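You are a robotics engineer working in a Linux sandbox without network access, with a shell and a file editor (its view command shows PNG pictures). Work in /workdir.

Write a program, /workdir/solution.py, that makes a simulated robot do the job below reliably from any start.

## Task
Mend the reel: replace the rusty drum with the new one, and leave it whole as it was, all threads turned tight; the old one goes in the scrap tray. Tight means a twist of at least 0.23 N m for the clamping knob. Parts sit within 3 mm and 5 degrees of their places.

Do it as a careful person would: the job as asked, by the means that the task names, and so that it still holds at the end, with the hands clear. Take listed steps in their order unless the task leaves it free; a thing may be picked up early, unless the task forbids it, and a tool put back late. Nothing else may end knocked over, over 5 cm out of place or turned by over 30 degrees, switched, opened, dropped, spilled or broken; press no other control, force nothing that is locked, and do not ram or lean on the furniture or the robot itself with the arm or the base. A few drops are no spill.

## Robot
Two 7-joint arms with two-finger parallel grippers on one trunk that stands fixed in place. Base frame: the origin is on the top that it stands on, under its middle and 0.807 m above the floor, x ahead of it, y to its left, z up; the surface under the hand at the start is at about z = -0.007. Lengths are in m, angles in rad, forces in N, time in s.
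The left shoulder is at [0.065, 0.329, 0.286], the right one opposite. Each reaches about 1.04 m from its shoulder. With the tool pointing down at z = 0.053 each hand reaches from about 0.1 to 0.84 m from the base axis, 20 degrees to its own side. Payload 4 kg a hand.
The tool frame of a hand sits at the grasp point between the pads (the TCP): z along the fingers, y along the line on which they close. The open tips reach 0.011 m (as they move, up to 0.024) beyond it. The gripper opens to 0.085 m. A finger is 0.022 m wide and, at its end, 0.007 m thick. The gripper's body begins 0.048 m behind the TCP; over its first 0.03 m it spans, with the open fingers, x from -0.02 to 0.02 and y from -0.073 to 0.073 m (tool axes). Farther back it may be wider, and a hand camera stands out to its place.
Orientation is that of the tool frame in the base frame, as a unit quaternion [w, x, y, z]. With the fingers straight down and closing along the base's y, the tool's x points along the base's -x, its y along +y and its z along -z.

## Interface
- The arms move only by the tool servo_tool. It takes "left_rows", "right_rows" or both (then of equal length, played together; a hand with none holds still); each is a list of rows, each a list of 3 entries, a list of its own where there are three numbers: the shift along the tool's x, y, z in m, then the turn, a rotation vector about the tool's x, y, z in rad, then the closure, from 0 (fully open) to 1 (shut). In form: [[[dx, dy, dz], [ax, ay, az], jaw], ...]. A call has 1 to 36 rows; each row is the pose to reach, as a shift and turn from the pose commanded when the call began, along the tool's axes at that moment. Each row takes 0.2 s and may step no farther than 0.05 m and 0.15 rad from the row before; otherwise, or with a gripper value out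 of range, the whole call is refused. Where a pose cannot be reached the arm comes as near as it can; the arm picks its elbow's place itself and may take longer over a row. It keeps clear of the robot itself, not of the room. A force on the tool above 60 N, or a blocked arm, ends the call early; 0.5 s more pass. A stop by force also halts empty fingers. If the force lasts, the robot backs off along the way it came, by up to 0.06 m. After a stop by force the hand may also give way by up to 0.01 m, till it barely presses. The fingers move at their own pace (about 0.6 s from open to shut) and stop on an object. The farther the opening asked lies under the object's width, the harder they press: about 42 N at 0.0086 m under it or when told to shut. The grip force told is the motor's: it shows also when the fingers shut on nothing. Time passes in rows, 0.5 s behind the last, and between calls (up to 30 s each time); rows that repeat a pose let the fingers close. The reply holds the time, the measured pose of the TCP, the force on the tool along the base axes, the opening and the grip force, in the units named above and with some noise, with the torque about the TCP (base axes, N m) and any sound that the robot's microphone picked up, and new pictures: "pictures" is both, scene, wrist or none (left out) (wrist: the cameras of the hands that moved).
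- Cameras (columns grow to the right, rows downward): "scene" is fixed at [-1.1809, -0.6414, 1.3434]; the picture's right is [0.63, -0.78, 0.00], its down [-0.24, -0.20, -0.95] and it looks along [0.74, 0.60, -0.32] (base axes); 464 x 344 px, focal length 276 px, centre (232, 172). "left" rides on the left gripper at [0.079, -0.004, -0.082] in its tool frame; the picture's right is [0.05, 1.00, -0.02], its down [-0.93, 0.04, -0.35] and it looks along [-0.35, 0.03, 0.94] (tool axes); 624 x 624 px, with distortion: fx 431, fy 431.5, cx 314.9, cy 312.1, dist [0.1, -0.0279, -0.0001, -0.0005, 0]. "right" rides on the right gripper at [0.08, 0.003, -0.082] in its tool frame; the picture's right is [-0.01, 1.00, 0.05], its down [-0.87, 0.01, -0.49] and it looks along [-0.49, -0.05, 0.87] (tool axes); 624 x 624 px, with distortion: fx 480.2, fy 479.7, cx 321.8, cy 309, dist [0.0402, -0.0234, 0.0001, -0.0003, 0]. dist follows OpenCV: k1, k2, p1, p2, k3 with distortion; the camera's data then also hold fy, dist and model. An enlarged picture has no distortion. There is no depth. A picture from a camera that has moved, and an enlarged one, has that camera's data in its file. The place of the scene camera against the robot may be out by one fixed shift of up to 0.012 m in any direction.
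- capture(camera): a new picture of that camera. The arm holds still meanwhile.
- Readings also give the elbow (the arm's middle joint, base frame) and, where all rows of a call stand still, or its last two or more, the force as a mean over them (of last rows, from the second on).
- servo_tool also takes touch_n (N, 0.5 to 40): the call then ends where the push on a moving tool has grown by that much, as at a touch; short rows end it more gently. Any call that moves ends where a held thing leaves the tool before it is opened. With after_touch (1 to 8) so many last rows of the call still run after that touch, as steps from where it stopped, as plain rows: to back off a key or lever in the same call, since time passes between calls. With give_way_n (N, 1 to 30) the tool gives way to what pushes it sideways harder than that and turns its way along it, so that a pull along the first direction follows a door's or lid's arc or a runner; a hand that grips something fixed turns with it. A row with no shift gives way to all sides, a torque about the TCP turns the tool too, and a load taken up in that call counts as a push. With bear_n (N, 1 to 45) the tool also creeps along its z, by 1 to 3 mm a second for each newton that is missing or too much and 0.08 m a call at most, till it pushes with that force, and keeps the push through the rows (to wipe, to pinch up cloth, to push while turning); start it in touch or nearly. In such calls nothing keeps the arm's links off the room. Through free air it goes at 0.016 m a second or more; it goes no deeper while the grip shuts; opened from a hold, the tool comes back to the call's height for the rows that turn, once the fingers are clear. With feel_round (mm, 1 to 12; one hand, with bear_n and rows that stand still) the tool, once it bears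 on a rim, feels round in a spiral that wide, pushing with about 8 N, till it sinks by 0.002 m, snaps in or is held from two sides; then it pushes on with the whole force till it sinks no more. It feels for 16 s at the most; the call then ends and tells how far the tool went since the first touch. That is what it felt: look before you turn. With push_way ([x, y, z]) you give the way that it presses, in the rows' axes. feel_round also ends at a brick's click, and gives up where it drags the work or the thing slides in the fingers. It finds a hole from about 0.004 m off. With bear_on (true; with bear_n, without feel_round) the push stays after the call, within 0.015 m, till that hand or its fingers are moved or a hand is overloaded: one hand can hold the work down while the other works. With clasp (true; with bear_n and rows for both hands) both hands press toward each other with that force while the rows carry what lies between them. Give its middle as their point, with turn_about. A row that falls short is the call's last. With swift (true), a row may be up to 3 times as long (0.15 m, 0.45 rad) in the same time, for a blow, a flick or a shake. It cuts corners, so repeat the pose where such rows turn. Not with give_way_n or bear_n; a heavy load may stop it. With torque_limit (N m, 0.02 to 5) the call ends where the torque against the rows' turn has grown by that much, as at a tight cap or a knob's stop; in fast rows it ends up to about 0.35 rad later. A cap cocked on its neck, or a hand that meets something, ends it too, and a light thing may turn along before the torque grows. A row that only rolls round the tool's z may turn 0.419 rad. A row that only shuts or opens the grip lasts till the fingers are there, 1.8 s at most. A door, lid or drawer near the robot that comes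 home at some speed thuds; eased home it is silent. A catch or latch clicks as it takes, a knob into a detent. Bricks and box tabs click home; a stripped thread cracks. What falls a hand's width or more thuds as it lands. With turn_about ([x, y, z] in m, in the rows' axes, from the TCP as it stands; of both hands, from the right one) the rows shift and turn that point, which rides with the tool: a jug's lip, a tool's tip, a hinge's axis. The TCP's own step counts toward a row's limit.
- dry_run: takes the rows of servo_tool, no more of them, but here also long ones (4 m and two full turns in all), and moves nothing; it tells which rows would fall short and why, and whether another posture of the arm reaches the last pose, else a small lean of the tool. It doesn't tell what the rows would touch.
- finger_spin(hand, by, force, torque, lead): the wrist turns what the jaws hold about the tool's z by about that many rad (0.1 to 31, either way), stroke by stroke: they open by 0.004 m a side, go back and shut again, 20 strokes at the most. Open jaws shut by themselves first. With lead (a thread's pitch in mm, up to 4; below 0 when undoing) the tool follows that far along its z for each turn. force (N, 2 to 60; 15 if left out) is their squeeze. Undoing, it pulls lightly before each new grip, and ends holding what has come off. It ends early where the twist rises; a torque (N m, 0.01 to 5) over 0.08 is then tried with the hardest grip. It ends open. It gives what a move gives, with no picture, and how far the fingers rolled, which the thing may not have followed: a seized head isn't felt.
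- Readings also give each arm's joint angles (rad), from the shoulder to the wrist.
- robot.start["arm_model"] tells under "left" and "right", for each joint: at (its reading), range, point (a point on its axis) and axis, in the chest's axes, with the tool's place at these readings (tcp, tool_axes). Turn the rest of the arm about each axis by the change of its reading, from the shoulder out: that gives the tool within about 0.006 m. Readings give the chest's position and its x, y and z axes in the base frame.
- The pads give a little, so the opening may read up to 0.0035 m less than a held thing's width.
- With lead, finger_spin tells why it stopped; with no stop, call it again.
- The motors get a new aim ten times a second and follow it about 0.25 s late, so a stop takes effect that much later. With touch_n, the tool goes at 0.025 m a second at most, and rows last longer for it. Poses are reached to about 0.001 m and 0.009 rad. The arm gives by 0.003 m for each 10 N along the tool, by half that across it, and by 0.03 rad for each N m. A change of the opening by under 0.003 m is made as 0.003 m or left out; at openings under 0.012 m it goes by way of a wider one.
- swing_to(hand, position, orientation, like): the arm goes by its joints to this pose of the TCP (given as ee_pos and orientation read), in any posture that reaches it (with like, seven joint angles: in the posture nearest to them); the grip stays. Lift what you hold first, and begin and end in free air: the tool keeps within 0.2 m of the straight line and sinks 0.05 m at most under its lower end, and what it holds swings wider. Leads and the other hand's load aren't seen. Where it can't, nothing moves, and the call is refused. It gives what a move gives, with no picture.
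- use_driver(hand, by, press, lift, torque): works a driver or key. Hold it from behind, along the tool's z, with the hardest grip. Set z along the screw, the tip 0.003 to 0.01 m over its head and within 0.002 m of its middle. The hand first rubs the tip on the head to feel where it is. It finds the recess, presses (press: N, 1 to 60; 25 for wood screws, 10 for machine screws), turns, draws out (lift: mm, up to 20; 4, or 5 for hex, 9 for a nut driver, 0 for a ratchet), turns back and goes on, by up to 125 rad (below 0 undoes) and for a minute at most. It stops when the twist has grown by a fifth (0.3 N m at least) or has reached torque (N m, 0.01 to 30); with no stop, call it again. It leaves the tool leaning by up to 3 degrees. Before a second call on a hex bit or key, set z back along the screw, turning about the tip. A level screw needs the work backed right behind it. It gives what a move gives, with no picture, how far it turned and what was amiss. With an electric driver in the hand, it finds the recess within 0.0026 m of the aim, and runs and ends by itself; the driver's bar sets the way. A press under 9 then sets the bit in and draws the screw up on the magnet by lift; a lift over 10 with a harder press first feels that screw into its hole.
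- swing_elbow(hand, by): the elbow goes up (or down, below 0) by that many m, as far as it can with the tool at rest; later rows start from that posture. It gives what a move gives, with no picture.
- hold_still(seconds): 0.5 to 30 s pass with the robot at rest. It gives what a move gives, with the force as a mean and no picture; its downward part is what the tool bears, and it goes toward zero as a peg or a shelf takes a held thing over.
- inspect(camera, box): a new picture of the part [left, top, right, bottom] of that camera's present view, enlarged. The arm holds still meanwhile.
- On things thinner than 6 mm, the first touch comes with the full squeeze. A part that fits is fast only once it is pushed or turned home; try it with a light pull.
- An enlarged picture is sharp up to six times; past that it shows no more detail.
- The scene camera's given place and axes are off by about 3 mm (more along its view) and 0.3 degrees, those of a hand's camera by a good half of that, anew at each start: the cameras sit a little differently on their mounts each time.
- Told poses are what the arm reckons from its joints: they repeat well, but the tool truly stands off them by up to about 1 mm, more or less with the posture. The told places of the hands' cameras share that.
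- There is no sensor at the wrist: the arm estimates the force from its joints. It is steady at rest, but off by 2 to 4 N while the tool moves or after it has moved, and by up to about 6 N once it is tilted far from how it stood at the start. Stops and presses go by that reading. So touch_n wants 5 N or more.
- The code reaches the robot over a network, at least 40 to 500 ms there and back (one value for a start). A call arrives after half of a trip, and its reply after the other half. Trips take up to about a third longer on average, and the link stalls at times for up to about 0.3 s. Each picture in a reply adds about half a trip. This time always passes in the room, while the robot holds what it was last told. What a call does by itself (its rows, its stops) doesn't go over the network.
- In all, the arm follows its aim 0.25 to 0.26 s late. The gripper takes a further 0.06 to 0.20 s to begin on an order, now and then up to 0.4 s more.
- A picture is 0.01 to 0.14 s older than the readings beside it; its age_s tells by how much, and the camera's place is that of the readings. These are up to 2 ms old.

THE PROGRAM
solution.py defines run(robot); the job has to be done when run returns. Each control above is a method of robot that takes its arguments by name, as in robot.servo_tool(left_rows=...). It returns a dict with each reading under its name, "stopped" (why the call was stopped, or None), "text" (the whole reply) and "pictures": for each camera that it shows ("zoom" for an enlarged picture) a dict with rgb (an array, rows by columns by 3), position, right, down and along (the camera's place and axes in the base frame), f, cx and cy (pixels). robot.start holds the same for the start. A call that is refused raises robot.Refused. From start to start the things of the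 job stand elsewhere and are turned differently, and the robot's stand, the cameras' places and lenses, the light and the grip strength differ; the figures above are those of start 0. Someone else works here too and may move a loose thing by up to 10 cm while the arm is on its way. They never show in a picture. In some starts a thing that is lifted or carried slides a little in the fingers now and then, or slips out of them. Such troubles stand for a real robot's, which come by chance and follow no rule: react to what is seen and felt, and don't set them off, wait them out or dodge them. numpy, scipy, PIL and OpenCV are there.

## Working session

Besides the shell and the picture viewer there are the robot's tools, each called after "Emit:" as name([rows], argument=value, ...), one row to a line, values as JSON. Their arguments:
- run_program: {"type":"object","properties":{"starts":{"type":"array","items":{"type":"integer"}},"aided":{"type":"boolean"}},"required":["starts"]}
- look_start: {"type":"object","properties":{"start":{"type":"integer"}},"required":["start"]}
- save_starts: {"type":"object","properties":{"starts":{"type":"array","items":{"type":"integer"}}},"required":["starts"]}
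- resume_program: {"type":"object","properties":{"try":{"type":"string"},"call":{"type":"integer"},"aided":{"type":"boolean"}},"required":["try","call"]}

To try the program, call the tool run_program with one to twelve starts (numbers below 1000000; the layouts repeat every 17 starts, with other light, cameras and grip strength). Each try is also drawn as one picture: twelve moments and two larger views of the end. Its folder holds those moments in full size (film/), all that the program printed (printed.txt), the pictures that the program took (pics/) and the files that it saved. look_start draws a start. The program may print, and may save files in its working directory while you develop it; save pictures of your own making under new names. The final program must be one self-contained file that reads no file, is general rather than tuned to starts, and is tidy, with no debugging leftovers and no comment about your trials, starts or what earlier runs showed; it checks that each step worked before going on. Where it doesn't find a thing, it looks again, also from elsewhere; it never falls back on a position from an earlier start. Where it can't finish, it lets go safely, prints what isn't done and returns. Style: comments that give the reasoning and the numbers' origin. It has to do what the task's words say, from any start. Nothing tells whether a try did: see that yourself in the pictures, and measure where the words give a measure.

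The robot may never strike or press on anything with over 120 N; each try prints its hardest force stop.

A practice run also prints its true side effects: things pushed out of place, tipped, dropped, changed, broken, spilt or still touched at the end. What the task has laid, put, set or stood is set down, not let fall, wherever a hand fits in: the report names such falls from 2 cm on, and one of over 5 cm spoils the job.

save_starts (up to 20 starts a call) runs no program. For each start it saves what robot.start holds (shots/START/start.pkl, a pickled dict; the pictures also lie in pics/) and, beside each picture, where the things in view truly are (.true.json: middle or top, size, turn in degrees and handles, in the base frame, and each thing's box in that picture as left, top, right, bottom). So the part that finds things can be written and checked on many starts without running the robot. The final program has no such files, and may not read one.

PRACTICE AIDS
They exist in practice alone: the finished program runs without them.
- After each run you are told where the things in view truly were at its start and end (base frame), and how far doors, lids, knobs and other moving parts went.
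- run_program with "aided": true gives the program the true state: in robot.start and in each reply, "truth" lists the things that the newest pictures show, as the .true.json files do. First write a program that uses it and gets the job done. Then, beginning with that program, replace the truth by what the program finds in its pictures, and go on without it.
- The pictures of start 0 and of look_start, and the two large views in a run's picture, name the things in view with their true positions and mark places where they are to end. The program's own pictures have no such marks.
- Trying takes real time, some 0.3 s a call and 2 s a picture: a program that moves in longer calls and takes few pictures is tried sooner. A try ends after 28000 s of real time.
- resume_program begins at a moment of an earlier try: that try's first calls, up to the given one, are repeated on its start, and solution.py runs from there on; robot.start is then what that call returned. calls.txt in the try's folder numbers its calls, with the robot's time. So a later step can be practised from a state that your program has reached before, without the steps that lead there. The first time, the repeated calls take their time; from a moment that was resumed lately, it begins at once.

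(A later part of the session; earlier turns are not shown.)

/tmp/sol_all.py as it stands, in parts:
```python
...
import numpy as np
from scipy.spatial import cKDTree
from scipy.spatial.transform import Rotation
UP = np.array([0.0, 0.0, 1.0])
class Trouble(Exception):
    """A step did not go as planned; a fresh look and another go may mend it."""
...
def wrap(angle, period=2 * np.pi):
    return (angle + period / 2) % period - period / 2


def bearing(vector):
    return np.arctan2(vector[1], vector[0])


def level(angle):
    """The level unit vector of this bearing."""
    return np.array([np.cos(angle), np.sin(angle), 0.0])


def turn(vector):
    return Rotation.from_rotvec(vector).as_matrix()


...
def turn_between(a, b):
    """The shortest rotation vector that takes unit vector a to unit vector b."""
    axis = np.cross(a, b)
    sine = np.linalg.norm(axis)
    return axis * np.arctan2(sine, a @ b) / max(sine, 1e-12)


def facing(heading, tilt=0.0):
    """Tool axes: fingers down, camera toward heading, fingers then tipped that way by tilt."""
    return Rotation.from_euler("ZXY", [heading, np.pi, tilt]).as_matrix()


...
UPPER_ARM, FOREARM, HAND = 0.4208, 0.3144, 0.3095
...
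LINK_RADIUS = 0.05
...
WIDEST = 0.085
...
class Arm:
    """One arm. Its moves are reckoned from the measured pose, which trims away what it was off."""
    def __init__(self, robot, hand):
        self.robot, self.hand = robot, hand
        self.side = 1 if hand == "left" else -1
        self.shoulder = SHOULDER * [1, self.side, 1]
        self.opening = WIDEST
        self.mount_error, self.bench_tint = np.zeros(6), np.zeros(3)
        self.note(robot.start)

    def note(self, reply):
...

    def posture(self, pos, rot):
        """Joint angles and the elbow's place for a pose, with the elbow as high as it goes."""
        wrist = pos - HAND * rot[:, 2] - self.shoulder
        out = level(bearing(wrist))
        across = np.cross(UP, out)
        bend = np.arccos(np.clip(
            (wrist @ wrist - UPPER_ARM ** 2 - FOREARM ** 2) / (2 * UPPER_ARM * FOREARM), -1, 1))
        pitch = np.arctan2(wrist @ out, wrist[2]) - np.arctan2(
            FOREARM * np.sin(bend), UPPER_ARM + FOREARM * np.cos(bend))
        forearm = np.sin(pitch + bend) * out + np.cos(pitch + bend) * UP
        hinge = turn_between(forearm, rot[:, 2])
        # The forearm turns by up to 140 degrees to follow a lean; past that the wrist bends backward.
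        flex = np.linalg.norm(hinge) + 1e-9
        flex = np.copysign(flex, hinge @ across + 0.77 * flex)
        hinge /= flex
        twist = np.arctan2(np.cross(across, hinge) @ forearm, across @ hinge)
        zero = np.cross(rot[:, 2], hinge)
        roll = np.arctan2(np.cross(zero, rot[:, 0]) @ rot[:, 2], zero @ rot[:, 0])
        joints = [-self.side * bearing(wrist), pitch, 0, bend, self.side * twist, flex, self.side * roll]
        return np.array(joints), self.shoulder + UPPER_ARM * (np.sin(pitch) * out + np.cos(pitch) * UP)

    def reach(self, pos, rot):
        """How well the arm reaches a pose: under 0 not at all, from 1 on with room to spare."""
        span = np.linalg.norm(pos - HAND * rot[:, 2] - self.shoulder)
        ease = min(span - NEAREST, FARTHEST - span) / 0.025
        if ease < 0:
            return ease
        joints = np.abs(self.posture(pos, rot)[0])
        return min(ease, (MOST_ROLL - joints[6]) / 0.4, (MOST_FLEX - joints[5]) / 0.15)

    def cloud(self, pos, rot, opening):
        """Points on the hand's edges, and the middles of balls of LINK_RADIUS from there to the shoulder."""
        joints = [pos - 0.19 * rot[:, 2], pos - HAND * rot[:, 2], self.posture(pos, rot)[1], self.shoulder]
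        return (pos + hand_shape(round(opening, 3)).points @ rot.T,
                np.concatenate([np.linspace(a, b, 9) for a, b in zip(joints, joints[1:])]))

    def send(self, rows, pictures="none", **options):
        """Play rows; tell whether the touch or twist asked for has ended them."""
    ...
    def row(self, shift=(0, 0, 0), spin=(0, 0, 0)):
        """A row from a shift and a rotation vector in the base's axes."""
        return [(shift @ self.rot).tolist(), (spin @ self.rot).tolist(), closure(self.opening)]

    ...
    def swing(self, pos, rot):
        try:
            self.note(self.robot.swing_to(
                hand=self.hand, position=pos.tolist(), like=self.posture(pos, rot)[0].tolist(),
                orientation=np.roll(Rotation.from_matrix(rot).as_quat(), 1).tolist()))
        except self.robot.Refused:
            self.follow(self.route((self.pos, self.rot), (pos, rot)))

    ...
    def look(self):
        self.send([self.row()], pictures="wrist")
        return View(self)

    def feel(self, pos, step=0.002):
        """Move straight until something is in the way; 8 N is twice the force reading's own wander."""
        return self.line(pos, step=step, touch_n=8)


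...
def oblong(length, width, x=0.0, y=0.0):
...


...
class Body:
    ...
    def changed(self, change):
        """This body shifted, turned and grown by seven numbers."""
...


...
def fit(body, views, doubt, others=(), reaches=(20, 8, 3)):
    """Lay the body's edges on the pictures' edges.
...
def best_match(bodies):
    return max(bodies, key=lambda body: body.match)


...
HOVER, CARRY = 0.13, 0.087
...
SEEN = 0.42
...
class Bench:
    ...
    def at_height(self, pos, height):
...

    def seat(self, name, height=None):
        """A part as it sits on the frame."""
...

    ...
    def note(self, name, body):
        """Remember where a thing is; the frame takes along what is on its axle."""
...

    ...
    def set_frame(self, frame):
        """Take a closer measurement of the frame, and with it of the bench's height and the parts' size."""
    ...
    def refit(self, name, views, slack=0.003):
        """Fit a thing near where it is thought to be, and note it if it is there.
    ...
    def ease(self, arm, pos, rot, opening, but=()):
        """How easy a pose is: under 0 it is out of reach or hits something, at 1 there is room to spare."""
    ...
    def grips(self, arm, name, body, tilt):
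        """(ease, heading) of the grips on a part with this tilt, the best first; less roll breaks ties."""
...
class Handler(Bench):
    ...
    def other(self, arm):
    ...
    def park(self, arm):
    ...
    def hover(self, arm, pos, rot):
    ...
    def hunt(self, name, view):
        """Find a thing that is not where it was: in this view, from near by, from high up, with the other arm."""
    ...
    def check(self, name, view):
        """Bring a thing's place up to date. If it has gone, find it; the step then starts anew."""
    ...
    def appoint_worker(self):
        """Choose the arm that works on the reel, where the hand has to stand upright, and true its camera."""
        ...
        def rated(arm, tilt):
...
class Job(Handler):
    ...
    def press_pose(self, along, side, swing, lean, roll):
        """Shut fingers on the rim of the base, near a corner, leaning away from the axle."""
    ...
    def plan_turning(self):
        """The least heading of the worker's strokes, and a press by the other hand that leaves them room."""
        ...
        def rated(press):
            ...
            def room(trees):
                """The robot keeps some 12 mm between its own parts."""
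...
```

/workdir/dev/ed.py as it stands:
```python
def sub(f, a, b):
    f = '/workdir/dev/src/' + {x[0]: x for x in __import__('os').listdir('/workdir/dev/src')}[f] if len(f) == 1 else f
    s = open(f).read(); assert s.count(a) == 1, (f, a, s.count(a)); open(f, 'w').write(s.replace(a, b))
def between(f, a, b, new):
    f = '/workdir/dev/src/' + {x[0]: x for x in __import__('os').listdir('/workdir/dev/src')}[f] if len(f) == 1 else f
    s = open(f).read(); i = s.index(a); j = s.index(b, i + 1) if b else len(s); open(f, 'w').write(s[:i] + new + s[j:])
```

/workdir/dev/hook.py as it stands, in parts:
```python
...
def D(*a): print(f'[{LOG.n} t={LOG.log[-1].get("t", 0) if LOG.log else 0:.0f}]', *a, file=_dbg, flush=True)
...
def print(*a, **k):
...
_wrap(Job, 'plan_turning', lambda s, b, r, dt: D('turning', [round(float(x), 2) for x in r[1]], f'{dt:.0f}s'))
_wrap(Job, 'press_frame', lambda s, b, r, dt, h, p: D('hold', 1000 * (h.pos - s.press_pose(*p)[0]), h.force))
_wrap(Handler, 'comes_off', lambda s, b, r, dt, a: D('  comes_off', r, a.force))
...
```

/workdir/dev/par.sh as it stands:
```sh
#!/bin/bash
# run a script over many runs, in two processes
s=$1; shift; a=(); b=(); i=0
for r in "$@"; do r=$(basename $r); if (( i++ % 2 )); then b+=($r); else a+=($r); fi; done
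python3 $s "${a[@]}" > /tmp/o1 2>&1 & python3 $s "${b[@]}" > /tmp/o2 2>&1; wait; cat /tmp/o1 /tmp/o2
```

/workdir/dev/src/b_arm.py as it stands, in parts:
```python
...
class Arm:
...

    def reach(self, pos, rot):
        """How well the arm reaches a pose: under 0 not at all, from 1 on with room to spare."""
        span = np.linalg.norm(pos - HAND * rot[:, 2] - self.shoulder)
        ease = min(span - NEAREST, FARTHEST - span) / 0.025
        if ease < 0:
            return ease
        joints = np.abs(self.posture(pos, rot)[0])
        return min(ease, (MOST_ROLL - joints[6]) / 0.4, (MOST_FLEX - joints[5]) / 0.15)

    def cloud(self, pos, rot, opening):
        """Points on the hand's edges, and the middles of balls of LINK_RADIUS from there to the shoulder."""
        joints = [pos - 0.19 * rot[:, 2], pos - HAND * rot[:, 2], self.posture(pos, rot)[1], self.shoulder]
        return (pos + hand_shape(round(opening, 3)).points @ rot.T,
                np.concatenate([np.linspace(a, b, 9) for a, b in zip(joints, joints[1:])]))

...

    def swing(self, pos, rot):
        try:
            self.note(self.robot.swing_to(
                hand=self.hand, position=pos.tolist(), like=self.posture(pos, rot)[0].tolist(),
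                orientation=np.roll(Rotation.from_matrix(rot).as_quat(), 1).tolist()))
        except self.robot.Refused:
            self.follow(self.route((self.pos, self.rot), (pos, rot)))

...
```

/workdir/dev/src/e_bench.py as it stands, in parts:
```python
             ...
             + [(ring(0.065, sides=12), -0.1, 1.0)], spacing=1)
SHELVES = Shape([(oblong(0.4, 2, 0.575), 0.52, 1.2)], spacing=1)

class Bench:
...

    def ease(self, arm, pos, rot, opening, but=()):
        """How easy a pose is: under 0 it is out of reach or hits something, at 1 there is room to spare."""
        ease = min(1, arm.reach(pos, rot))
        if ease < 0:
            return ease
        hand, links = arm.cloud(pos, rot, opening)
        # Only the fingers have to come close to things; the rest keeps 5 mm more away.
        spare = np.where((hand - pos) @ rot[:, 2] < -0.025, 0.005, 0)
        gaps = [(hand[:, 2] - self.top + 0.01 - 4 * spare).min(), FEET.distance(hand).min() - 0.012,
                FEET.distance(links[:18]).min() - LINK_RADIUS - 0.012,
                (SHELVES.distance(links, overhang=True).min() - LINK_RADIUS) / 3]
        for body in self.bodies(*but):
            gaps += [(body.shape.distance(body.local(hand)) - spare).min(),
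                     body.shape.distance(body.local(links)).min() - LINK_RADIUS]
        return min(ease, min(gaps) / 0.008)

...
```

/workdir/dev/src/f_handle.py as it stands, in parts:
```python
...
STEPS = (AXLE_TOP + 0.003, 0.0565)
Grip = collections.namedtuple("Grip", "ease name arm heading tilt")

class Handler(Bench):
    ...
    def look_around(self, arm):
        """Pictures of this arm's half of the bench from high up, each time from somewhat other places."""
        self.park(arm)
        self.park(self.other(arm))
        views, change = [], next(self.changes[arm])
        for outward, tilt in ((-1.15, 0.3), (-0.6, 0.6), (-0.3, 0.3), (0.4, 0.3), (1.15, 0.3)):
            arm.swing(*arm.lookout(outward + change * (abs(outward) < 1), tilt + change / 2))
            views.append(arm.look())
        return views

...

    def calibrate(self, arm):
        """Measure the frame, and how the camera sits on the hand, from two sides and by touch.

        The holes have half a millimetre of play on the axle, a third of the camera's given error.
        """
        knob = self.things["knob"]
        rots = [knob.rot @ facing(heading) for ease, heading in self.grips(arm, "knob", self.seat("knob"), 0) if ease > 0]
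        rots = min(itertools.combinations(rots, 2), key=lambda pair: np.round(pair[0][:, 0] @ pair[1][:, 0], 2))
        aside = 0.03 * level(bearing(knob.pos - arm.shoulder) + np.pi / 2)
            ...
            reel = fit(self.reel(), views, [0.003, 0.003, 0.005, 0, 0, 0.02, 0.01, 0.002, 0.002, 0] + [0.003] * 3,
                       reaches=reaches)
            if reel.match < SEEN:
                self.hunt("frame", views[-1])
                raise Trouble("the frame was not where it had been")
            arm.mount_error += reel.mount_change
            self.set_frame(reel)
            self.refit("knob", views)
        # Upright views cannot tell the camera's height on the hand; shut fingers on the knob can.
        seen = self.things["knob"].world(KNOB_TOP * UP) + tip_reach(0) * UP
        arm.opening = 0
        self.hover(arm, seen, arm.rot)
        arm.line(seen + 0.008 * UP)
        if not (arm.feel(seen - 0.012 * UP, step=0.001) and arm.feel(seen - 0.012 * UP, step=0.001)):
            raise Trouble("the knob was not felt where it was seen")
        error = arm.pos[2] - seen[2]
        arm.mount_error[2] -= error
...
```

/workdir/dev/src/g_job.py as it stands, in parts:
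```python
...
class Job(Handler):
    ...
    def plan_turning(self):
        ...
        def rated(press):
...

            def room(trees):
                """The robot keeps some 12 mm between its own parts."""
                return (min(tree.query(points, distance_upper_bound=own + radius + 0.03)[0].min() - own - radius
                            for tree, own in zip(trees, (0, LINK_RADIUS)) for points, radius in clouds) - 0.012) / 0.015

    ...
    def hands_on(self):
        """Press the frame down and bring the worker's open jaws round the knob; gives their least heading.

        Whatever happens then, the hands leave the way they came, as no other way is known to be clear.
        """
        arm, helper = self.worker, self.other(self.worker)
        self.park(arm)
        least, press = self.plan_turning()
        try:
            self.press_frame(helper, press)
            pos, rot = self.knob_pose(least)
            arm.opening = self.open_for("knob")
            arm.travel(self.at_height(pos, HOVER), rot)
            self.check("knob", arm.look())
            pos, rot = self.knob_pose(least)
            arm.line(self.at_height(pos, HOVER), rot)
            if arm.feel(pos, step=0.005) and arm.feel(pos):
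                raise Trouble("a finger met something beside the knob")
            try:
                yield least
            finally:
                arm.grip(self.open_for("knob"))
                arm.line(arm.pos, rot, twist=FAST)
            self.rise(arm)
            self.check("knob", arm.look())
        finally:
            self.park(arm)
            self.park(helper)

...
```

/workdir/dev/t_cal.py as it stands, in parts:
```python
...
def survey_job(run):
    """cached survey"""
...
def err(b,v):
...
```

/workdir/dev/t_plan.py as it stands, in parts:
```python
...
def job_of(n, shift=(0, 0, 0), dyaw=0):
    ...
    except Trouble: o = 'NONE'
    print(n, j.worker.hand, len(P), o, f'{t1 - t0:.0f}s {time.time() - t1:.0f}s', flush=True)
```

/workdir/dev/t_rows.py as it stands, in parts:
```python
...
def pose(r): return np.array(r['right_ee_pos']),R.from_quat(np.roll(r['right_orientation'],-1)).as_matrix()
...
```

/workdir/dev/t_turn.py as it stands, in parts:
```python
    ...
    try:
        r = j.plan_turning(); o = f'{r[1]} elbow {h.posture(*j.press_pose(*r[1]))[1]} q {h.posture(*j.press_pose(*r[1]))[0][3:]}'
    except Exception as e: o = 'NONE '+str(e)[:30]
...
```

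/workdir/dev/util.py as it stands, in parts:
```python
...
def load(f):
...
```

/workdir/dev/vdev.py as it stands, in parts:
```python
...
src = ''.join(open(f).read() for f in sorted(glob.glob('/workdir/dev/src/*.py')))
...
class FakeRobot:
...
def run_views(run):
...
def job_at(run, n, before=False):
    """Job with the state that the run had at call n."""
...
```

View /tmp/m.png

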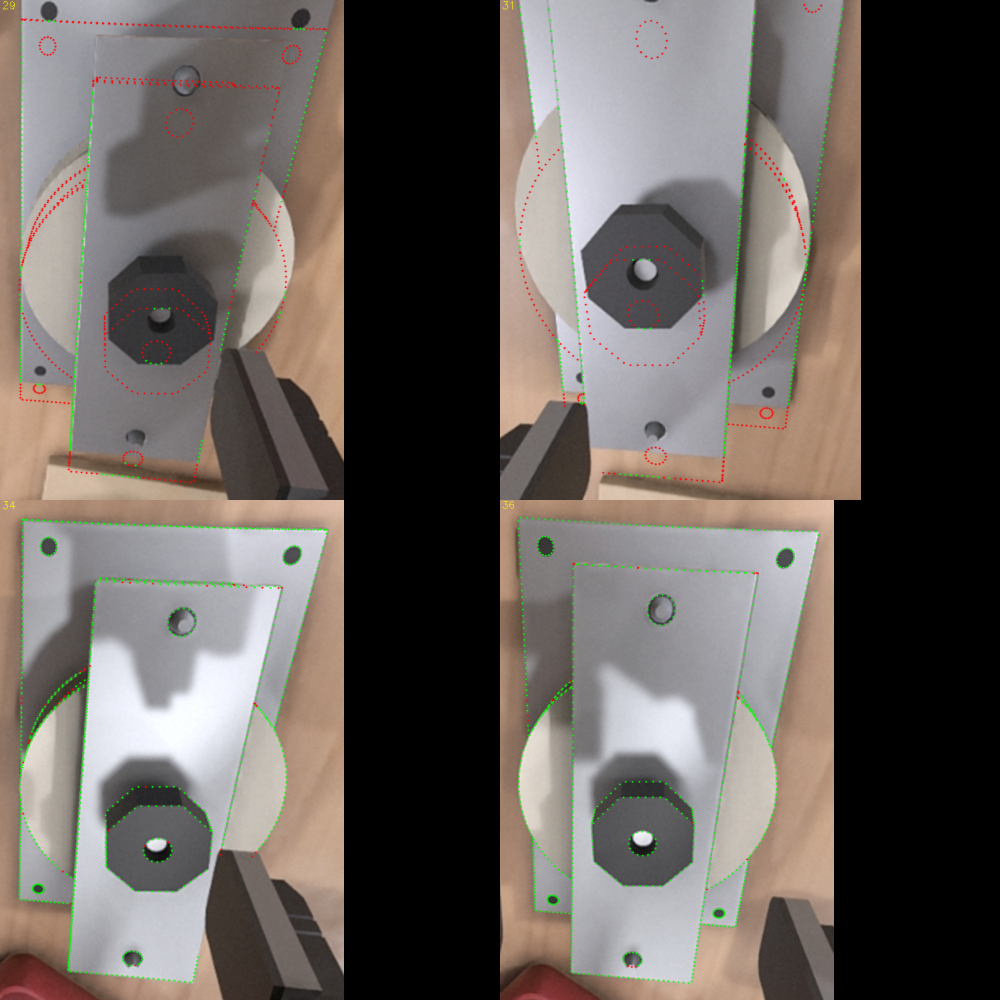

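```bash
cd /workdir/dev; python3 - <<'E'
from ed import *
between('f','''    def calibrate(self, arm):''','''        # Upright views cannot tell''','''    def measure_reel(self, arm, rot):
        """Two pictures of the reel, 6 cm apart with the hand turned this way, and the reel as they show it."""
        frame, views = self.things["frame"], []
        aside = 0.03 * level(bearing(frame.pos - arm.shoulder) + np.pi / 2)
        for shift in (aside, -aside):
            pos = self.at_height(frame.pos, HOVER)
            self.hover(arm, pos + shift * (self.ease(arm, pos + shift, rot, arm.opening) > 0), rot)
            views.append(arm.look())
        # From high up, a lower and larger reel looks much the same.
        reel = best_match(fit(self.reel().changed(np.r_[rise * UP, 0, 0, 0, 0]), views, REEL_DOUBT, (), (30, 16, 8, 3))
                          for rise in (0, -0.008, 0.008))
        if reel.match < SEEN:
            self.hunt("frame", views[-1])
            raise Trouble("the frame was not where it had been")
        self.set_frame(reel)
        self.refit("knob", views)
        return views, reel

    def calibrate(self, arm):
        """Measure the frame, and how the camera sits on the hand, from two sides and by touch.

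        The holes have half a millimetre of play on the axle, a third of the camera's given error.
        """
        knob = self.seat("knob")
        rots = [knob.rot @ facing(heading) for ease, heading in self.grips(arm, "knob", knob, 0) if ease > 0]
        rots = min(itertools.combinations(rots, 2), key=lambda pair: np.round(pair[0][:, 0] @ pair[1][:, 0], 2))
        arm.opening = 0.06
        (views, first), (more, reel) = [self.measure_reel(arm, rot) for rot in rots]
        # What the camera is off turns with the hand, and so the two sides disagree.
        shift = np.r_[np.linalg.solve((rots[0] - rots[1])[:2, :2], (reel.pos - first.pos)[:2]), 0]
        if np.linalg.norm(shift) > 0.007:
            raise Trouble("the frame has moved while it was measured")
        arm.mount_error[:3] += shift
        self.set_frame(reel.changed(np.r_[rots[1] @ shift, 0, 0, 0, 0]))
        reel = fit(self.reel(), views + more, REEL_DOUBT + [0.002, 0.002, 0] + [0.003] * 3, (), (6, 4, 3))
        arm.mount_error += reel.mount_change
        self.set_frame(reel)
        self.refit("knob", views + more)
''')
sub('f','''Grip = collections''','''REEL_DOUBT = [0.004, 0.004, 0.005, 0, 0, 0.02, 0.015]
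Grip = collections''')
E
cat > t_cal2.py <<'E'
from t_cal import *
class Done(Exception): pass
for run in sys.argv[1:]:
    j,vs=survey_job(run); views=vs[10:14]; arm=views[0].arm; it=iter(views)
    s=err(j.things['frame'],views[0])
    j.hover=lambda *a:None; arm.look=lambda:next(it)
    def stop(*a,**k): raise Done
    arm.line=stop; ms=[]; mr=j.measure_reel
    def m2(*a):
        r=mr(*a); ms.append(r[1].match); return r
    j.measure_reel=m2; t0=time.time()
    try: j.calibrate(arm)
    except Done: pass
    except Trouble as e: print(e)
    each=[fit(j.reel(),[v],[1e-5,1e-5],reaches=(3,)).match for v in views]
    print(run,s[:24],'->',err(j.things['frame'],views[0]),1000*arm.mount_error,np.round(np.array(ms+each)*100).astype(int),f'{time.time()-t0:.0f}s',flush=True)
E
time ./par.sh t_cal2.py ../runs/02[567]*
```

```text
025_start0 err [-0.4 -1.1  2.5] yaw -> err [ 0.2 -0.2  0.6] yaw 0.2 s 1.027/1.031 [ 0.6 -1.4  0.  -1.3 -0.3  1.1] [61 70 64 73 74 70] 4s
Traceback (most recent call last):
  File "/workdir/dev/t_cal2.py", line 5, in <module>
    s=err(j.things['frame'],views[0])
  File "/workdir/dev/t_cal.py", line 18, in err
    t=v.truth['reel frame']; return f"err {1000*(b.pos-np.r_[t['centre'][:2],t['foot_top_z'][0]])} yaw {np.degrees(wrap(b.yaw-np.radians(t['yaw']),np.pi)):.1f} s {b.scale:.3f}/{t['size'][0]/.162:.3f}"
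      ~~~~~~~^^^^^^^^^^^^^^
KeyError: 'reel frame'
025_start10 err [ 5.7  1.9 -5.4] yaw -> err [ 0.2  1.1 -0.4] yaw -0.1 s 1.036/1.043 [-0.6 -2.3  0.  -0.7  1.3 -3.8] [66 75 74 76 80 76] 4s
025_start3 err [ 1.7  0.4 -5.8] yaw -> err [ 0.5  0.1 -1.7] yaw -0.5 s 0.998/1.000 [ 1.6 -1.3  0.   3.3 -1.1  1.5] [57 68 67 60 75 68] 4s
025_start8 err [-0.1 -1.3  4.5] yaw -> err [-0.3 -0.5  3.6] yaw 0.1 s 1.000/1.006 [-0.8 -0.6  0.  -0.5  0.7  1.5] [72 72 80 78 73 71] 4s
026_start19 err [-0.8  1.7 -1.6] yaw -> err [ 0.4  0.2 -0.3] yaw -0.6 s 0.990/0.994 [ 2.4  1.5  0.  -0.9 -0.5  0.1] [68 77 73 73 80 75] 4s
026_start22 err [ 2.7  1.6 -3.3] yaw -> err [-0.9  0.2  0.2] yaw 0.1 s 0.981/0.981 [-1.2 -1.4  0.   1.1 -4.4 -1.6] [67 68 69 77 72 68] 5s
026_start26 err [ 2.1  0.4 -2.1] yaw -> err [ 0.1  0.3 -1.4] yaw 0.4 s 0.982/0.988 [-0.4 -0.7  0.   2.1  0.4 -0.9] [69 82 74 81 83 82] 4s
026_start28 err [ 3.  -0.9 -6.1] yaw -> err [0.1 0.  0.2] yaw -0.2 s 0.984/0.988 [-1.2  0.1  0.  -0.1 -2.1 -0.1] [73 77 81 79 79 75] 4s
026_start30 err [ 2.1  1.  -6.4] yaw -> err [-0.6 -0.2 -3.4] yaw -0.3 s 0.986/0.994 [ 1.3 -3.   0.   0.3  0.4 -0.7] [61 74 67 70 74 77] 5s
026_start33 err [ 1.  -0.1 -4. ] yaw -> err [0.9 0.2 1.8] yaw -0.1 s 0.971/0.975 [-0.1  0.9  0.  -2.6  0.8  0.6] [66 74 76 69 77 72] 4s
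027_start23 err [-0.6  0.1  0.2] yaw -> err [ 0.1  0.6 -1.2] yaw -0.5 s 1.005/1.006 [ 1.8 -1.3  0.  -3.   0.3 -0.7] [57 71 62 65 76 70] 4s
027_start28 err [ 3.1 -0.9 -5.6] yaw -> err [0.  0.  0.4] yaw -0.1 s 0.982/0.988 [-1.5  0.1  0.   0.3 -0.2 -0.8] [73 77 80 78 77 71] 5s
027_start32 err [ 2.9 -5.2  9.5] yaw -> err [ 0.3 -0.4  2.5] yaw 0.0 s 1.047/1.049 [-1.  -2.1  0.   1.4  1.7  1.7] [69 78 71 82 83 76] 4s
real	6m45.923s
user	7m35.239s
sys	0m13.270s
```

```bash
cd /workdir/dev; python3 - <<'E'
from ed import *
sub('t_cal2.py',"    s=err(j.things['frame'],views[0])\n","    if 'reel frame' not in views[0].truth: views[0].truth=views[2].truth\n    s=err(j.things['frame'],views[0])\n")
sub('t_cal2.py',"    print(run,s[:24]","    m0=arm.mount_error.copy(); r2=fit(j.reel(), views, REEL_DOUBT + [0.002, 0.002, 0] + [0.003] * 3, (), (6, 4, 3))\n    print(run,1000*r2.mount_change,f'{r2.match:.2f}'")
E
time ./par.sh t_cal2.py ../runs/02[567]*
```

```text
025_start0 [ 0.  -0.   0.  -0.1 -0.3 -0.2] 0.69 -> err [ 0.2 -0.2  0.6] yaw 0.2 s 1.027/1.031 [ 0.6 -1.4  0.  -1.3 -0.3  1.1] [61 70 64 73 74 70] 5s
Traceback (most recent call last):
  File "/workdir/dev/t_cal2.py", line 6, in <module>
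    s=err(j.things['frame'],views[0])
  File "/workdir/dev/t_cal.py", line 18, in err
    t=v.truth['reel frame']; return f"err {1000*(b.pos-np.r_[t['centre'][:2],t['foot_top_z'][0]])} yaw {np.degrees(wrap(b.yaw-np.radians(t['yaw']),np.pi)):.1f} s {b.scale:.3f}/{t['size'][0]/.162:.3f}"
      ~~~~~~~^^^^^^^^^^^^^^
KeyError: 'reel frame'
025_start10 [-0.  -0.   0.  -0.1  0.1 -0.3] 0.77 -> err [ 0.2  1.1 -0.4] yaw -0.1 s 1.036/1.043 [-0.6 -2.3  0.  -0.7  1.3 -3.8] [66 75 74 76 80 76] 5s
025_start3 [-0.   0.   0.   0.3  0.2  0. ] 0.68 -> err [ 0.5  0.1 -1.7] yaw -0.5 s 0.998/1.000 [ 1.6 -1.3  0.   3.3 -1.1  1.5] [57 68 67 60 75 68] 5s
025_start8 [ 0.   0.   0.  -0.  -0.1  0.2] 0.76 -> err [-0.3 -0.5  3.6] yaw 0.1 s 1.000/1.006 [-0.8 -0.6  0.  -0.5  0.7  1.5] [72 72 80 78 73 71] 5s
026_start19 [ 0. -0.  0. -0. -0.  0.] 0.75 -> err [ 0.4  0.2 -0.3] yaw -0.6 s 0.990/0.994 [ 2.4  1.5  0.  -0.9 -0.5  0.1] [68 77 73 73 80 75] 5s
026_start22 [0.  0.1 0.  0.4 0.  0.1] 0.71 -> err [-0.9  0.2  0.2] yaw 0.1 s 0.981/0.981 [-1.2 -1.4  0.   1.1 -4.4 -1.6] [67 68 69 77 72 68] 5s
026_start26 [ 0.   0.   0.   0.1 -0.1 -0. ] 0.80 -> err [ 0.1  0.3 -1.4] yaw 0.4 s 0.982/0.988 [-0.4 -0.7  0.   2.1  0.4 -0.9] [69 82 74 81 83 82] 4s
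026_start28 [ 0. -0.  0. -0. -0.  0.] 0.78 -> err [0.1 0.  0.2] yaw -0.2 s 0.984/0.988 [-1.2  0.1  0.  -0.1 -2.1 -0.1] [73 77 81 79 79 75] 5s
026_start30 [ 0.   0.   0.   0.1 -0.1 -0. ] 0.72 -> err [-0.6 -0.2 -3.4] yaw -0.3 s 0.986/0.994 [ 1.3 -3.   0.   0.3  0.4 -0.7] [61 74 67 70 74 77] 5s
026_start33 [-0.  -0.1  0.  -0.3  0.1 -0. ] 0.73 -> err [0.9 0.2 1.8] yaw -0.1 s 0.971/0.975 [-0.1  0.9  0.  -2.6  0.8  0.6] [66 74 76 69 77 72] 5s
027_start23 [-0.  -0.   0.  -0.3  0.1 -0. ] 0.68 -> err [ 0.1  0.6 -1.2] yaw -0.5 s 1.005/1.006 [ 1.8 -1.3  0.  -3.   0.3 -0.7] [57 71 62 65 76 70] 5s
027_start28 [-0.   0.   0.   0.1  0.3 -0.1] 0.77 -> err [0.  0.  0.4] yaw -0.1 s 0.982/0.988 [-1.5  0.1  0.   0.3 -0.2 -0.8] [73 77 80 78 77 71] 5s
027_start32 [-0.   0.   0.   0.1  0.2  0.3] 0.78 -> err [ 0.3 -0.4  2.5] yaw 0.0 s 1.047/1.049 [-1.  -2.1  0.   1.4  1.7  1.7] [69 78 71 82 83 76] 4s
real	1m5.999s
user	1m9.026s
sys	0m4.011s
```

```bash
cd /workdir/dev; head -6 ../runs/025_start14/dbg.txt | cut -c1-150; python3 - <<'E'
from vdev import *
vs,T=run_views('025_start14')
for v in vs[8:15]: print(v.name,list(v.truth)[:8])
E
sed -i "s/views\[0\].truth=views\[2\].truth/views[0].truth=[v for v in vs if 'reel frame' in v.truth][0].truth/" t_cal2.py
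time ./par.sh t_cal2.py 025_start14 025_start6 026_start18 026_start21 026_start24 026_start27 026_start29 026_start32 027_start22 027_start26 027_start29
```

```text
[29 t=71] found new drum True 0.84
[29 t=71] survey True 36s
[39 t=126]   fit knob ok 0.75 d [-0.   0.1  1.9] dyaw -20.1 tilt 0.0 h 56.7 
[39 t=126]   fit knob ok 0.75 d [-0.  0.  0.] dyaw -0.1 tilt 0.0 h 56.7 
[42 t=135]   touch [ 0.4  0.2 12.6] [ 0.5 -2.6  0.1]
[43 t=137]   touch [-0.1  0.7 12.6] [-0.5 -2.2  0.8]
27 ['reel frame', 'new drum', 'strap spool', 'side plate', 'clamping knob', 'reel scrap', 'calculator seven key', 'calculator eight key']
29 ['reel frame', 'new drum', 'strap spool', 'side plate', 'clamping knob', 'reel scrap', 'calculator minus key', 'calculator times key']
33 []
35 []
37 []
39 []
49 []
025_start14 [ 0.  -0.1  0.  -0.3 -0.1 -0.3] 0.73 -> err [ 0.3 -0.5 -1.5] yaw -0.2 s 1.029/1.031 [ 2.4 -0.   0.  -3.2 -2.5 -1.9] [65 70 75 72 72 72] 5s
026_start18 [-0.  -0.   0.  -0.   0.2 -0.1] 0.74 -> err [-0.1 -0.3 -3.4] yaw 0.3 s 0.998/1.000 [ 2.2 -1.9  0.  -2.1 -1.5 -1. ] [76 72 77 75 72 71] 5s
026_start24 [ 0.  -0.   0.  -0.1 -0.1  0. ] 0.75 -> err [-0.7  0.8 -0.4] yaw 0.2 s 1.023/1.025 [-0.9 -1.2  0.  -1.3  1.3 -0.3] [69 77 70 78 76 76] 5s
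026_start29 [-0.   0.   0.   0.   0.1 -0. ] 0.77 -> err [-0.7 -0.6  3.4] yaw 0.3 s 0.992/1.000 [ 0.9 -0.6  0.   0.5 -0.  -1.2] [74 74 80 80 75 73] 5s
027_start22 [ 0.  -0.   0.   0.2 -0.3 -0.4] 0.72 -> err [-0.8  0.1  0.5] yaw 0.3 s 0.979/0.981 [-1.3 -1.6  0.   1.3 -4.  -5.9] [66 69 70 77 73 69] 4s
027_start29 [-0.1  0.   0.   0.2  0.5 -0.1] 0.77 -> err [-0.6 -0.6  3. ] yaw 0.3 s 0.992/1.000 [ 0.8 -0.4  0.   1.9  1.6  0.1] [74 74 81 81 76 73] 4s
025_start6 [ 0.  -0.1  0.  -0.2 -0.  -0.3] 0.78 -> err [ 0.1  0.9 -3.5] yaw -0.5 s 1.004/1.006 [ 1.5  0.3  0.  -1.9  2.5 -2. ] [66 78 73 73 82 82] 4s
026_start21 [ 0.   0.1  0.   0.2 -0.1  0.4] 0.75 -> err [-0.3  0.6  0.4] yaw 0.3 s 1.013/1.019 [-0.2 -1.1  0.   1.2 -2.7  4.6] [64 73 70 76 78 74] 5s
026_start27 [ 0.   0.   0.   0.1 -0.   0.1] 0.75 -> err [-0.2 -0.2 -1.2] yaw -0.3 s 1.034/1.043 [-0.7 -1.5  0.   1.1  1.6  0.3] [64 79 69 71 81 78] 4s
026_start32 [-0.   0.   0.   0.1  0.2  0. ] 0.78 -> err [ 0.6 -0.4  3.2] yaw 0.2 s 1.044/1.049 [-1.4 -2.1  0.   1.8  1.9 -0.2] [69 78 72 82 83 77] 4s
027_start26 [ 0.   0.   0.   0.1 -0.2  0.1] 0.79 -> err [ 0.   0.4 -0.9] yaw 0.3 s 0.980/0.988 [-0.6 -0.6  0.   1.9 -0.1  2. ] [67 83 72 79 82 83] 4s
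real	3m8.293s
user	5m52.809s
sys	0m11.773s
```

```bash
cd /workdir/dev; python3 - <<'E'
from ed import *
between('b','''    def posture(self, pos, rot):''','''    def reach(''','''    def posture(self, pos, rot):
        """Joint angles and the elbow's place for a pose."""
        wrist = pos - HAND * rot[:, 2] - self.shoulder
        out = level(bearing(wrist))
        bend = np.arccos(np.clip(
            (wrist @ wrist - UPPER_ARM ** 2 - FOREARM ** 2) / (2 * UPPER_ARM * FOREARM), -1, 1))
        pitch = np.arctan2(wrist @ out, wrist[2]) - np.arctan2(
            FOREARM * np.sin(bend), UPPER_ARM + FOREARM * np.cos(bend))
        swivel = turn(self.swivel * wrist / np.linalg.norm(wrist))
        upper, forearm = (swivel @ (np.sin(angle) * out + np.cos(angle) * UP) for angle in (pitch, pitch + bend))
        across = swivel @ np.cross(UP, out)
        out = level(bearing(out) + wrap(bearing(upper) - bearing(out), np.pi))
        hinge = turn_between(forearm, rot[:, 2])
        # The forearm turns by up to 140 degrees to follow a lean; past that the wrist bends backward.
        flex = np.linalg.norm(hinge) + 1e-9
        flex = np.copysign(flex, hinge @ across + 0.77 * flex)
        hinge /= flex
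        joints = np.array([-bearing(out), np.arctan2(upper @ out, upper[2]),
                           angle_about(upper, np.cross(UP, out), across), bend, angle_about(forearm, across, hinge),
                           flex, angle_about(rot[:, 2], np.cross(rot[:, 2], hinge), rot[:, 0])])
        joints[::2] *= self.side
        return joints, self.shoulder + UPPER_ARM * upper

''')
sub('a','''def facing(''','''def angle_about(axis, a, b):
    return np.arctan2(np.cross(a, b) @ axis, a @ b)


def facing(''')
sub('b','''        self.opening = WIDEST
''','''        self.opening = WIDEST
        # How far the elbow is to be turned from its highest place, about the line from shoulder to wrist.
        self.swivel = 0.0
''')
sub('f','''        rots = min(itertools''','''        if len(rots) < 2:
            raise Trouble("no hand has room over the reel")
        rots = min(itertools''')
E
python3 - <<'E'
from vdev import *
np.set_printoptions(precision=2)
G=pickle.load(open(f'../runs/027_start32/log.pkl','rb'))
for h,n in (('left',49),('left',45),('right',58),('right',30),('right',12),('left',66)):
    A=Arm(FakeRobot(G[0]),h); r=G[n-1]; A.note(r); best=None
    for s in np.linspace(-1,1,401):
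        A.swivel=s; q,e=A.posture(A.pos,A.rot); d=np.linalg.norm(e-r[h+'_elbow'])
        if best is None or d<best[0]: best=d,s,q
    print(h,f'{best[0]:.3f} {best[1]:.2f}',best[2],A.joints)
E
```

```text
left 0.000 -0.12 [ 0.32  0.75 -0.18  2.42 -1.71  0.46  0.1 ] [ 0.34  0.75 -0.16  2.42 -1.71  0.48  0.1 ]
left 0.001 -0.07 [ 0.36  0.41 -0.17  2.36 -1.08  0.59 -0.69] [ 0.39  0.41 -0.12  2.36 -1.09  0.61 -0.68]
right 0.001 0.34 [ 0.59  0.52 -0.69  2.22  0.6   0.59  0.85] [ 0.63  0.53 -0.64  2.2   0.57  0.58  0.89]
right 0.000 0.02 [ 0.97  0.3  -0.05  2.16  0.02  0.68  0.69] [ 1.01  0.3   0.01  2.16 -0.01  0.68  0.72]
right 0.001 0.02 [-1.12 -0.32  0.02  2.15  0.01  1.02 -0.01] [-1.15 -0.32  0.01  2.15 -0.    1.02  0.01]
left 0.001 -0.01 [ 0.47 -0.32  0.01  2.15 -0.    1.02  0.  ] [ 0.43 -0.32 -0.01  2.15 -0.02  1.02  0.03]
```

```bash
cd /workdir/dev; python3 - <<'E'
from ed import *
between('g','''        def rated(press):''','''            clouds = list(zip(''','''        def rated(press):
            pos, rot = self.press_pose(*press[:5])
            helper.swivel = 0
            ease = helper.reach(self.at_height(pos, HOVER), rot)
            helper.swivel = press[5]
            # A wrist bent the other way could be had only by turning the forearm over.
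            if ease <= 0 or helper.posture(pos, rot)[0][5] < 0.3:
                return -9, 0
            ease = min(ease, helper.reach(pos, rot), self.ease(helper, pos + 0.01 * UP, rot, 0))
            if ease <= 0:
                return -9, 0
''')
between('g','''        dice, span = ''','''    @contextlib''','''        dice, middle = np.random.default_rng(0), np.array([0, 0, 0, 0.7, 0, 0])
        span = np.array([0.1, 1, 1.3, 0.3, np.pi, 0.4])
        presses = dice.uniform(middle - span, middle + span, (3000, 6))
        for share in (0.15, 0.1, 0.06, 0.04, 0.02, 0):
            best = sorted(presses, key=rated)[-5:]
            presses = best + [np.clip(press + share * span * dice.normal(size=6), middle - span, middle + span)
                              for press in best for _ in range(40)]
        ease, least = rated(best[-1])
        if ease <= 0:
            raise Trouble("the hands have no room to hold the frame and turn the knob")
        return least, best[-1][:5], best[-1][5]

    def press_frame(self, helper, press, swivel):
        helper.opening = 0
        self.hover(helper, *self.press_pose(*press))
        self.check("frame", helper.look())
        pos, rot = self.press_pose(*press)
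        helper.swing(self.at_height(pos, HOVER), rot, swivel)
        helper.feel(pos + 0.003 * UP, step=0.005)
        helper.send([helper.row()] * 8, bear_n=25, push_way=(-UP @ helper.rot).tolist(), bear_on=True)
        if np.linalg.norm(helper.pos - pos) > 0.006:
            raise Trouble("the fingers did not come down on the frame's base")

''')
E
grep -n "posture(\|\.reach(\|\.cloud(\|\.ease(" src/*.py | cut -c1-170
```

```text
src/b_arm.py:50:    def posture(self, pos, rot):
src/b_arm.py:79:        joints = np.abs(self.posture(pos, rot)[0])
src/b_arm.py:84:        joints = [pos - 0.19 * rot[:, 2], pos - HAND * rot[:, 2], self.posture(pos, rot)[1], self.shoulder]
src/b_arm.py:189:                hand=self.hand, position=pos.tolist(), like=self.posture(pos, rot)[0].tolist(),
src/e_bench.py:197:        ease = min(1, arm.reach(pos, rot))
src/e_bench.py:200:        hand, links = arm.cloud(pos, rot, opening)
src/e_bench.py:226:        ease = self.ease(arm, pos + 0.005 * UP, rot, opening, but)
src/e_bench.py:229:        return min(ease, arm.reach(pos, rot), self.ease(arm, self.at_height(pos, HOVER), rot, opening, but))
src/e_bench.py:237:            rated.append((ease * (1 - 0.02 * abs(arm.posture(*pose)[0][6])), heading))
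src/f_handle.py:71:            if self.ease(arm, place, rot, arm.opening) > 0:
src/f_handle.py:92:            ease = min([arm.reach(self.at_height(axle, height), rot) for height in (0.025, HOVER)]
src/f_handle.py:109:            self.hover(arm, pos + shift * (self.ease(arm, pos + shift, rot, arm.opening) > 0), rot)
src/f_handle.py:272:            arm.reach(self.at_height(pos + shift, HOVER), rot) > 0, -abs(pos[0] + shift[0] - LANE)))
src/g_job.py:41:                clouds = zip(*(arm.cloud(*pose, self.open_for("knob")) for pose in poses))
src/g_job.py:47:            ease = helper.reach(self.at_height(pos, HOVER), rot)
src/g_job.py:50:            if ease <= 0 or helper.posture(pos, rot)[0][5] < 0.3:
src/g_job.py:52:            ease = min(ease, helper.reach(pos, rot), self.ease(helper, pos + 0.01 * UP, rot, 0))
src/g_job.py:55:            clouds = list(zip(helper.cloud(pos, rot, 0), (0, LINK_RADIUS)))
```

```bash
cd /workdir/dev; python3 - <<'E'
from ed import *
sub('b','''        # How far the elbow is to be turned from its highest place, about the line from shoulder to wrist.
        self.swivel = 0.0
''','')
sub('b','''    def posture(self, pos, rot):
        """Joint angles and the elbow's place for a pose."""''','''    def posture(self, pos, rot, swivel=0.0):
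        """Joint angles and the elbow's place for a pose; swivel turns the elbow aside from its highest place."""''')
sub('b','''        swivel = turn(self.swivel * wrist / np.linalg.norm(wrist))
        upper, forearm = (swivel @ (''','''        aside = turn(swivel * wrist / np.linalg.norm(wrist))
        upper, forearm = (aside @ (''')
sub('b','across = swivel @','across = aside @')
sub('b','def reach(self, pos, rot):','def reach(self, pos, rot, swivel=0.0):')
sub('b','joints = np.abs(self.posture(pos, rot)[0])','joints = np.abs(self.posture(pos, rot, swivel)[0])')
sub('b','def cloud(self, pos, rot, opening):','def cloud(self, pos, rot, opening, swivel=0.0):')
sub('b','self.posture(pos, rot)[1], self.shoulder]','self.posture(pos, rot, swivel)[1], self.shoulder]')
sub('b','def swing(self, pos, rot):','def swing(self, pos, rot, swivel=0.0):')
sub('b','like=self.posture(pos, rot)[0]','like=self.posture(pos, rot, swivel)[0]')
sub('e','def ease(self, arm, pos, rot, opening, but=()):','def ease(self, arm, pos, rot, opening, but=(), swivel=0.0):')
sub('e','ease = min(1, arm.reach(pos, rot))','ease = min(1, arm.reach(pos, rot, swivel))')
sub('e','arm.cloud(pos, rot, opening)','arm.cloud(pos, rot, opening, swivel)')
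between('g','''        def rated(press):''','''            def room(''','''        def rated(press):
            (pos, rot), swivel = self.press_pose(*press[:5]), press[5]
            ease = min(helper.reach(pos, rot, swivel), helper.reach(self.at_height(pos, HOVER), rot))
            # A wrist that straightens on the way down would make the forearm spin.
            if ease <= 0 or helper.posture(pos, rot, swivel)[0][5] < 0.3:
                return -9, 0
            ease = min(ease, self.ease(helper, pos + 0.01 * UP, rot, 0, swivel=swivel))
            if ease <= 0:
                return -9, 0
            clouds = list(zip(helper.cloud(pos, rot, 0, swivel), (0, LINK_RADIUS)))

''')
sub('g','''        least, press = self.plan_turning()
        try:
            self.press_frame(helper, press)''','''        least, press, swivel = self.plan_turning()
        try:
            self.press_frame(helper, press, swivel)''')
sub('g','''            self.park(arm)
            self.park(helper)
''','''            self.park(arm)
            self.rise(helper)
            helper.swing(helper.pos, helper.rot)
            self.park(helper)
''')
sub('e','oblong(0.4, 2, 0.575), 0.52','oblong(0.4, 2, 0.565), 0.52')
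sub('hook.py',"lambda s, b, r, dt, h, p: D('hold', 1000 * (h.pos - s.press_pose(*p)[0]), h.force)","lambda s, b, r, dt, h, p, sw: D('hold', 1000 * (h.pos - s.press_pose(*p)[0]), h.force, f'sw {sw:.2f} elbow', 1000 * np.array(h.reply[h.hand + '_elbow']), 1000 * h.posture(h.pos, h.rot, sw)[1])")
E
sed -i 's/elbow {h.posture(\*j.press_pose(\*r\[1\]))\[1\]} q {h.posture(\*j.press_pose(\*r\[1\]))/sw {r[2]:.2f} elbow {h.posture(*j.press_pose(*r[1]),r[2])[1]} q {h.posture(*j.press_pose(*r[1]),r[2])/' t_turn.py
./par.sh t_turn.py 0 1 2 3 4 5 6 7 8 9 10 11 12 13 14 15 16 026_start22 | sort -n
```

```text
0 right 0.03 [0.09 1.   1.   0.88] [-0.07  0.52 -0.83  0.55  0.85] sw 0.21 elbow [0.3  0.17 0.59] q [ 2.33 -0.97  0.77 -0.76] 6s
1 right 0.45 [0.86 1.   1.   0.11] [-0.1   0.56  0.79  0.8  -2.31] sw 0.40 elbow [0.31 0.1  0.53] q [ 2.44 -1.91  1.23  2.36] 6s
2 right 0.29 [1 1 1] [-0.09  0.59  0.32  0.73  0.9 ] sw 0.38 elbow [0.31 0.12 0.55] q [ 2.41 -1.67  1.12 -0.8 ] 6s
3 right -9.00 [] NONE the hands have no room to hold 5s
4 right 0.04 [0.04 1.   1.   0.93] [-0.08  0.3  -0.09  0.66 -2.01] sw 0.39 elbow [0.32 0.14 0.55] q [ 2.48 -1.56  1.04  2.24] 6s
5 right 0.57 [0.6  0.6  0.6  0.04] [-0.1   0.38 -0.09  0.6  -0.01] sw 0.23 elbow [0.29 0.15 0.58] q [ 2.45 -2.    0.84 -0.05] 6s
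6 right 0.57 [1 1 1] [-0.1   0.27 -0.08  0.74 -2.05] sw 0.35 elbow [0.31 0.11 0.55] q [ 2.44 -1.87  1.12  2.1 ] 6s
7 right 1.00 [1 1 1] [-0.1  -0.65 -0.46  0.86 -1.47] sw -0.27 elbow [0.17 0.66 0.52] q [ 2.28 -0.29  0.68  1.17] 6s
8 right 0.36 [1 1] [-0.08  0.01 -0.87  0.79 -0.89] sw 0.40 elbow [0.29 0.06 0.51] q [ 1.86 -0.88  1.31  0.91] 5s
9 right 0.33 [0.98 1.   1.  ] [-0.08  0.37 -0.1   0.72 -2.01] sw 0.36 elbow [0.32 0.13 0.55] q [ 2.45 -1.75  1.09  2.12] 5s
10 right 0.82 [0.21 1.   1.   0.76] [-0.08 -0.87  0.37  0.79 -0.82] sw -0.20 elbow [0.17 0.64 0.55] q [ 2.33 -0.82  0.6   0.72] 6s
11 right -0.04 [1 1 1] NONE the hands have no room to hold 6s
12 right 0.44 [1 1 1] [-0.08  0.77 -0.36  0.76  1.06] sw 0.40 elbow [0.31 0.11 0.54] q [ 2.46 -1.74  1.17 -0.92] 6s
13 right 0.94 [1 1 1] [-0.06 -0.56  0.23  0.76  0.02] sw -0.40 elbow [0.19 0.64 0.54] q [ 2.25 -0.29  0.57 -0.6 ] 5s
14 right 0.34 [0.34 0.34] [-0.1  -0.25 -0.82  0.77 -1.47] sw 0.29 elbow [0.26 0.6  0.54] q [ 2.2  -0.53  0.94  1.79] 5s
15 right 0.52 [1.   1.   0.98] [-0.09  0.11 -0.08  0.7  -2.1 ] sw 0.40 elbow [0.3  0.11 0.55] q [ 2.38 -1.56  1.1   2.19] 6s
16 right 0.60 [1 1 1] [-0.07  0.79  0.24  0.83 -2.27] sw -0.40 elbow [0.29 0.59 0.52] q [ 2.12 -0.23  0.75  1.7 ] 6s
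026_start22 right 0.64 [0.64 0.64 0.64] [ 0.1   0.31  1.08  0.88 -1.37] sw -0.33 elbow [ 0.14 -0.03  0.48] q [1.62 0.91 1.42 1.55] 6s
```

```bash
cd /workdir/dev; python3 - <<'E'
from ed import *
sub('e','oblong(0.4, 2, 0.565), 0.52','oblong(0.4, 2, 0.575), 0.52')
between('g','''        def rated(press):''','''    def press_frame''','''        def rated(press):
            """The sum of what the press lacks in ease, its least ease, and the strokes that suit it best."""
            (pos, rot), swivel = self.press_pose(*press[:5]), press[5]
            # A wrist that straightens on the way down would make the forearm spin.
            eases = [helper.reach(pos, rot, swivel), helper.reach(self.at_height(pos, HOVER), rot),
                     abs(helper.posture(pos, rot, swivel)[0][5]) / 0.2 - 1.5,
                     self.ease(helper, pos + 0.01 * UP, rot, 0, swivel=swivel)]
            if helper.posture(pos, rot, swivel)[0][5] < 0:
                eases[2] = -1
            clouds = list(zip(helper.cloud(pos, rot, 0, swivel), (0, LINK_RADIUS)))

            def room(trees):
                """The robot keeps some 12 mm between its own parts."""
                return (min(tree.query(points, distance_upper_bound=own + radius + 0.03)[0].min() - own - radius
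                            for tree, own in zip(trees, (0, LINK_RADIUS)) for points, radius in clouds) - 0.012) / 0.015

            ease, least = max((min(sweep, room(trees)), least) for sweep, least, trees in sweeps)
            eases = np.minimum(eases + [ease], 1)
            return np.linalg.norm(1 - eases, 4), eases.min(), least

        bounds = [(-0.1, 0.1), (-1, 1), (-1.3, 1.3), (0.4, 1), (-np.pi, np.pi), (-0.4, 0.4)]
        r = differential_evolution(lambda press: rated(press)[0], bounds, polish=False, **OPT); press = r.x; self.nfev=r.nfev
        _, ease, least = rated(press)
        if ease <= 0:
            raise Trouble("the hands have no room to hold the frame and turn the knob")
        return least, press[:5], press[5]

''')
sub('a','from scipy.spatial import','from scipy.optimize import differential_evolution\nfrom scipy.spatial import')
E
cat > t_turn.py <<'E'
from t_plan import *
import vdev
src2=vdev.src.replace('''_, ease, least = rated(press)\n''','''_, ease, least = rated(press); self.merit=ease; self.sw=[round(s[0],2) for s in sweeps]\n''').replace('**OPT',os.environ.get('OPT','')); exec(compile(src2,'x','exec'),vars(sys.modules['t_plan'])); exec(compile(src2,'x','exec'),vars(vdev))
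np.set_printoptions(precision=2)
for n in sys.argv[1:]:
    j = job_of(int(n)) if n.isdigit() else job_at(n,60); j.appoint_worker(); h = j.other(j.worker); t1 = time.time(); j.merit=-9; j.sw=[]
    try:
        r = j.plan_turning(); q,e=h.posture(*j.press_pose(*r[1]),r[2]); o = f'{r[1]} sw {r[2]:.2f} elbow {e} q {q[3:]}'
    except Exception as e: o = 'NONE '+str(e)[:30]
    print(n, f'{j.merit:.2f}', max(j.sw+[-9]), o if os.environ.get('V') else '', f'{time.time() - t1:.0f}s', flush=True)
E
python3 -c "import scipy; print(scipy.__version__)"
for o in 'popsize=15,maxiter=50,seed=0' 'popsize=25,maxiter=35,seed=0,strategy="currenttobest1bin",recombination=0.9,mutation=(0.4,0.8)' 'popsize=10,maxiter=80,seed=0,strategy="rand1bin",recombination=0.9,mutation=(0.4,0.7)'; do OPT=$o ./par.sh t_turn.py 0 1 2 4 5 6 8 9 11 12 15 16 | sort -n | tr '\n' '|'; echo; done
```

```text
1.16.1
0 1.00 1  12s|1 0.95 1  14s|2 1.00 1  11s|4 0.72 1  12s|5 1.00 1  14s|6 0.79 1  12s|8 0.59 1  10s|9 1.00 1  11s|11 0.49 1  13s|12 0.88 1  12s|15 0.95 1  12s|16 0.93 1  12s|
0 0.36 1  19s|1 0.95 1  18s|2 1.00 1  16s|4 0.27 1  19s|5 0.75 1  18s|6 0.83 1  16s|8 0.81 1  14s|9 1.00 1  16s|11 0.73 1  15s|12 0.88 1  15s|15 0.98 1  15s|16 0.78 1  15s|
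0 1.00 1  13s|1 0.93 1  14s|2 1.00 1  11s|4 0.70 1  14s|5 0.60 1  15s|6 0.82 1  12s|8 0.70 1  12s|9 1.00 1  13s|11 0.72 1  10s|12 0.88 1  13s|15 0.94 1  13s|16 0.95 1  12s|
```

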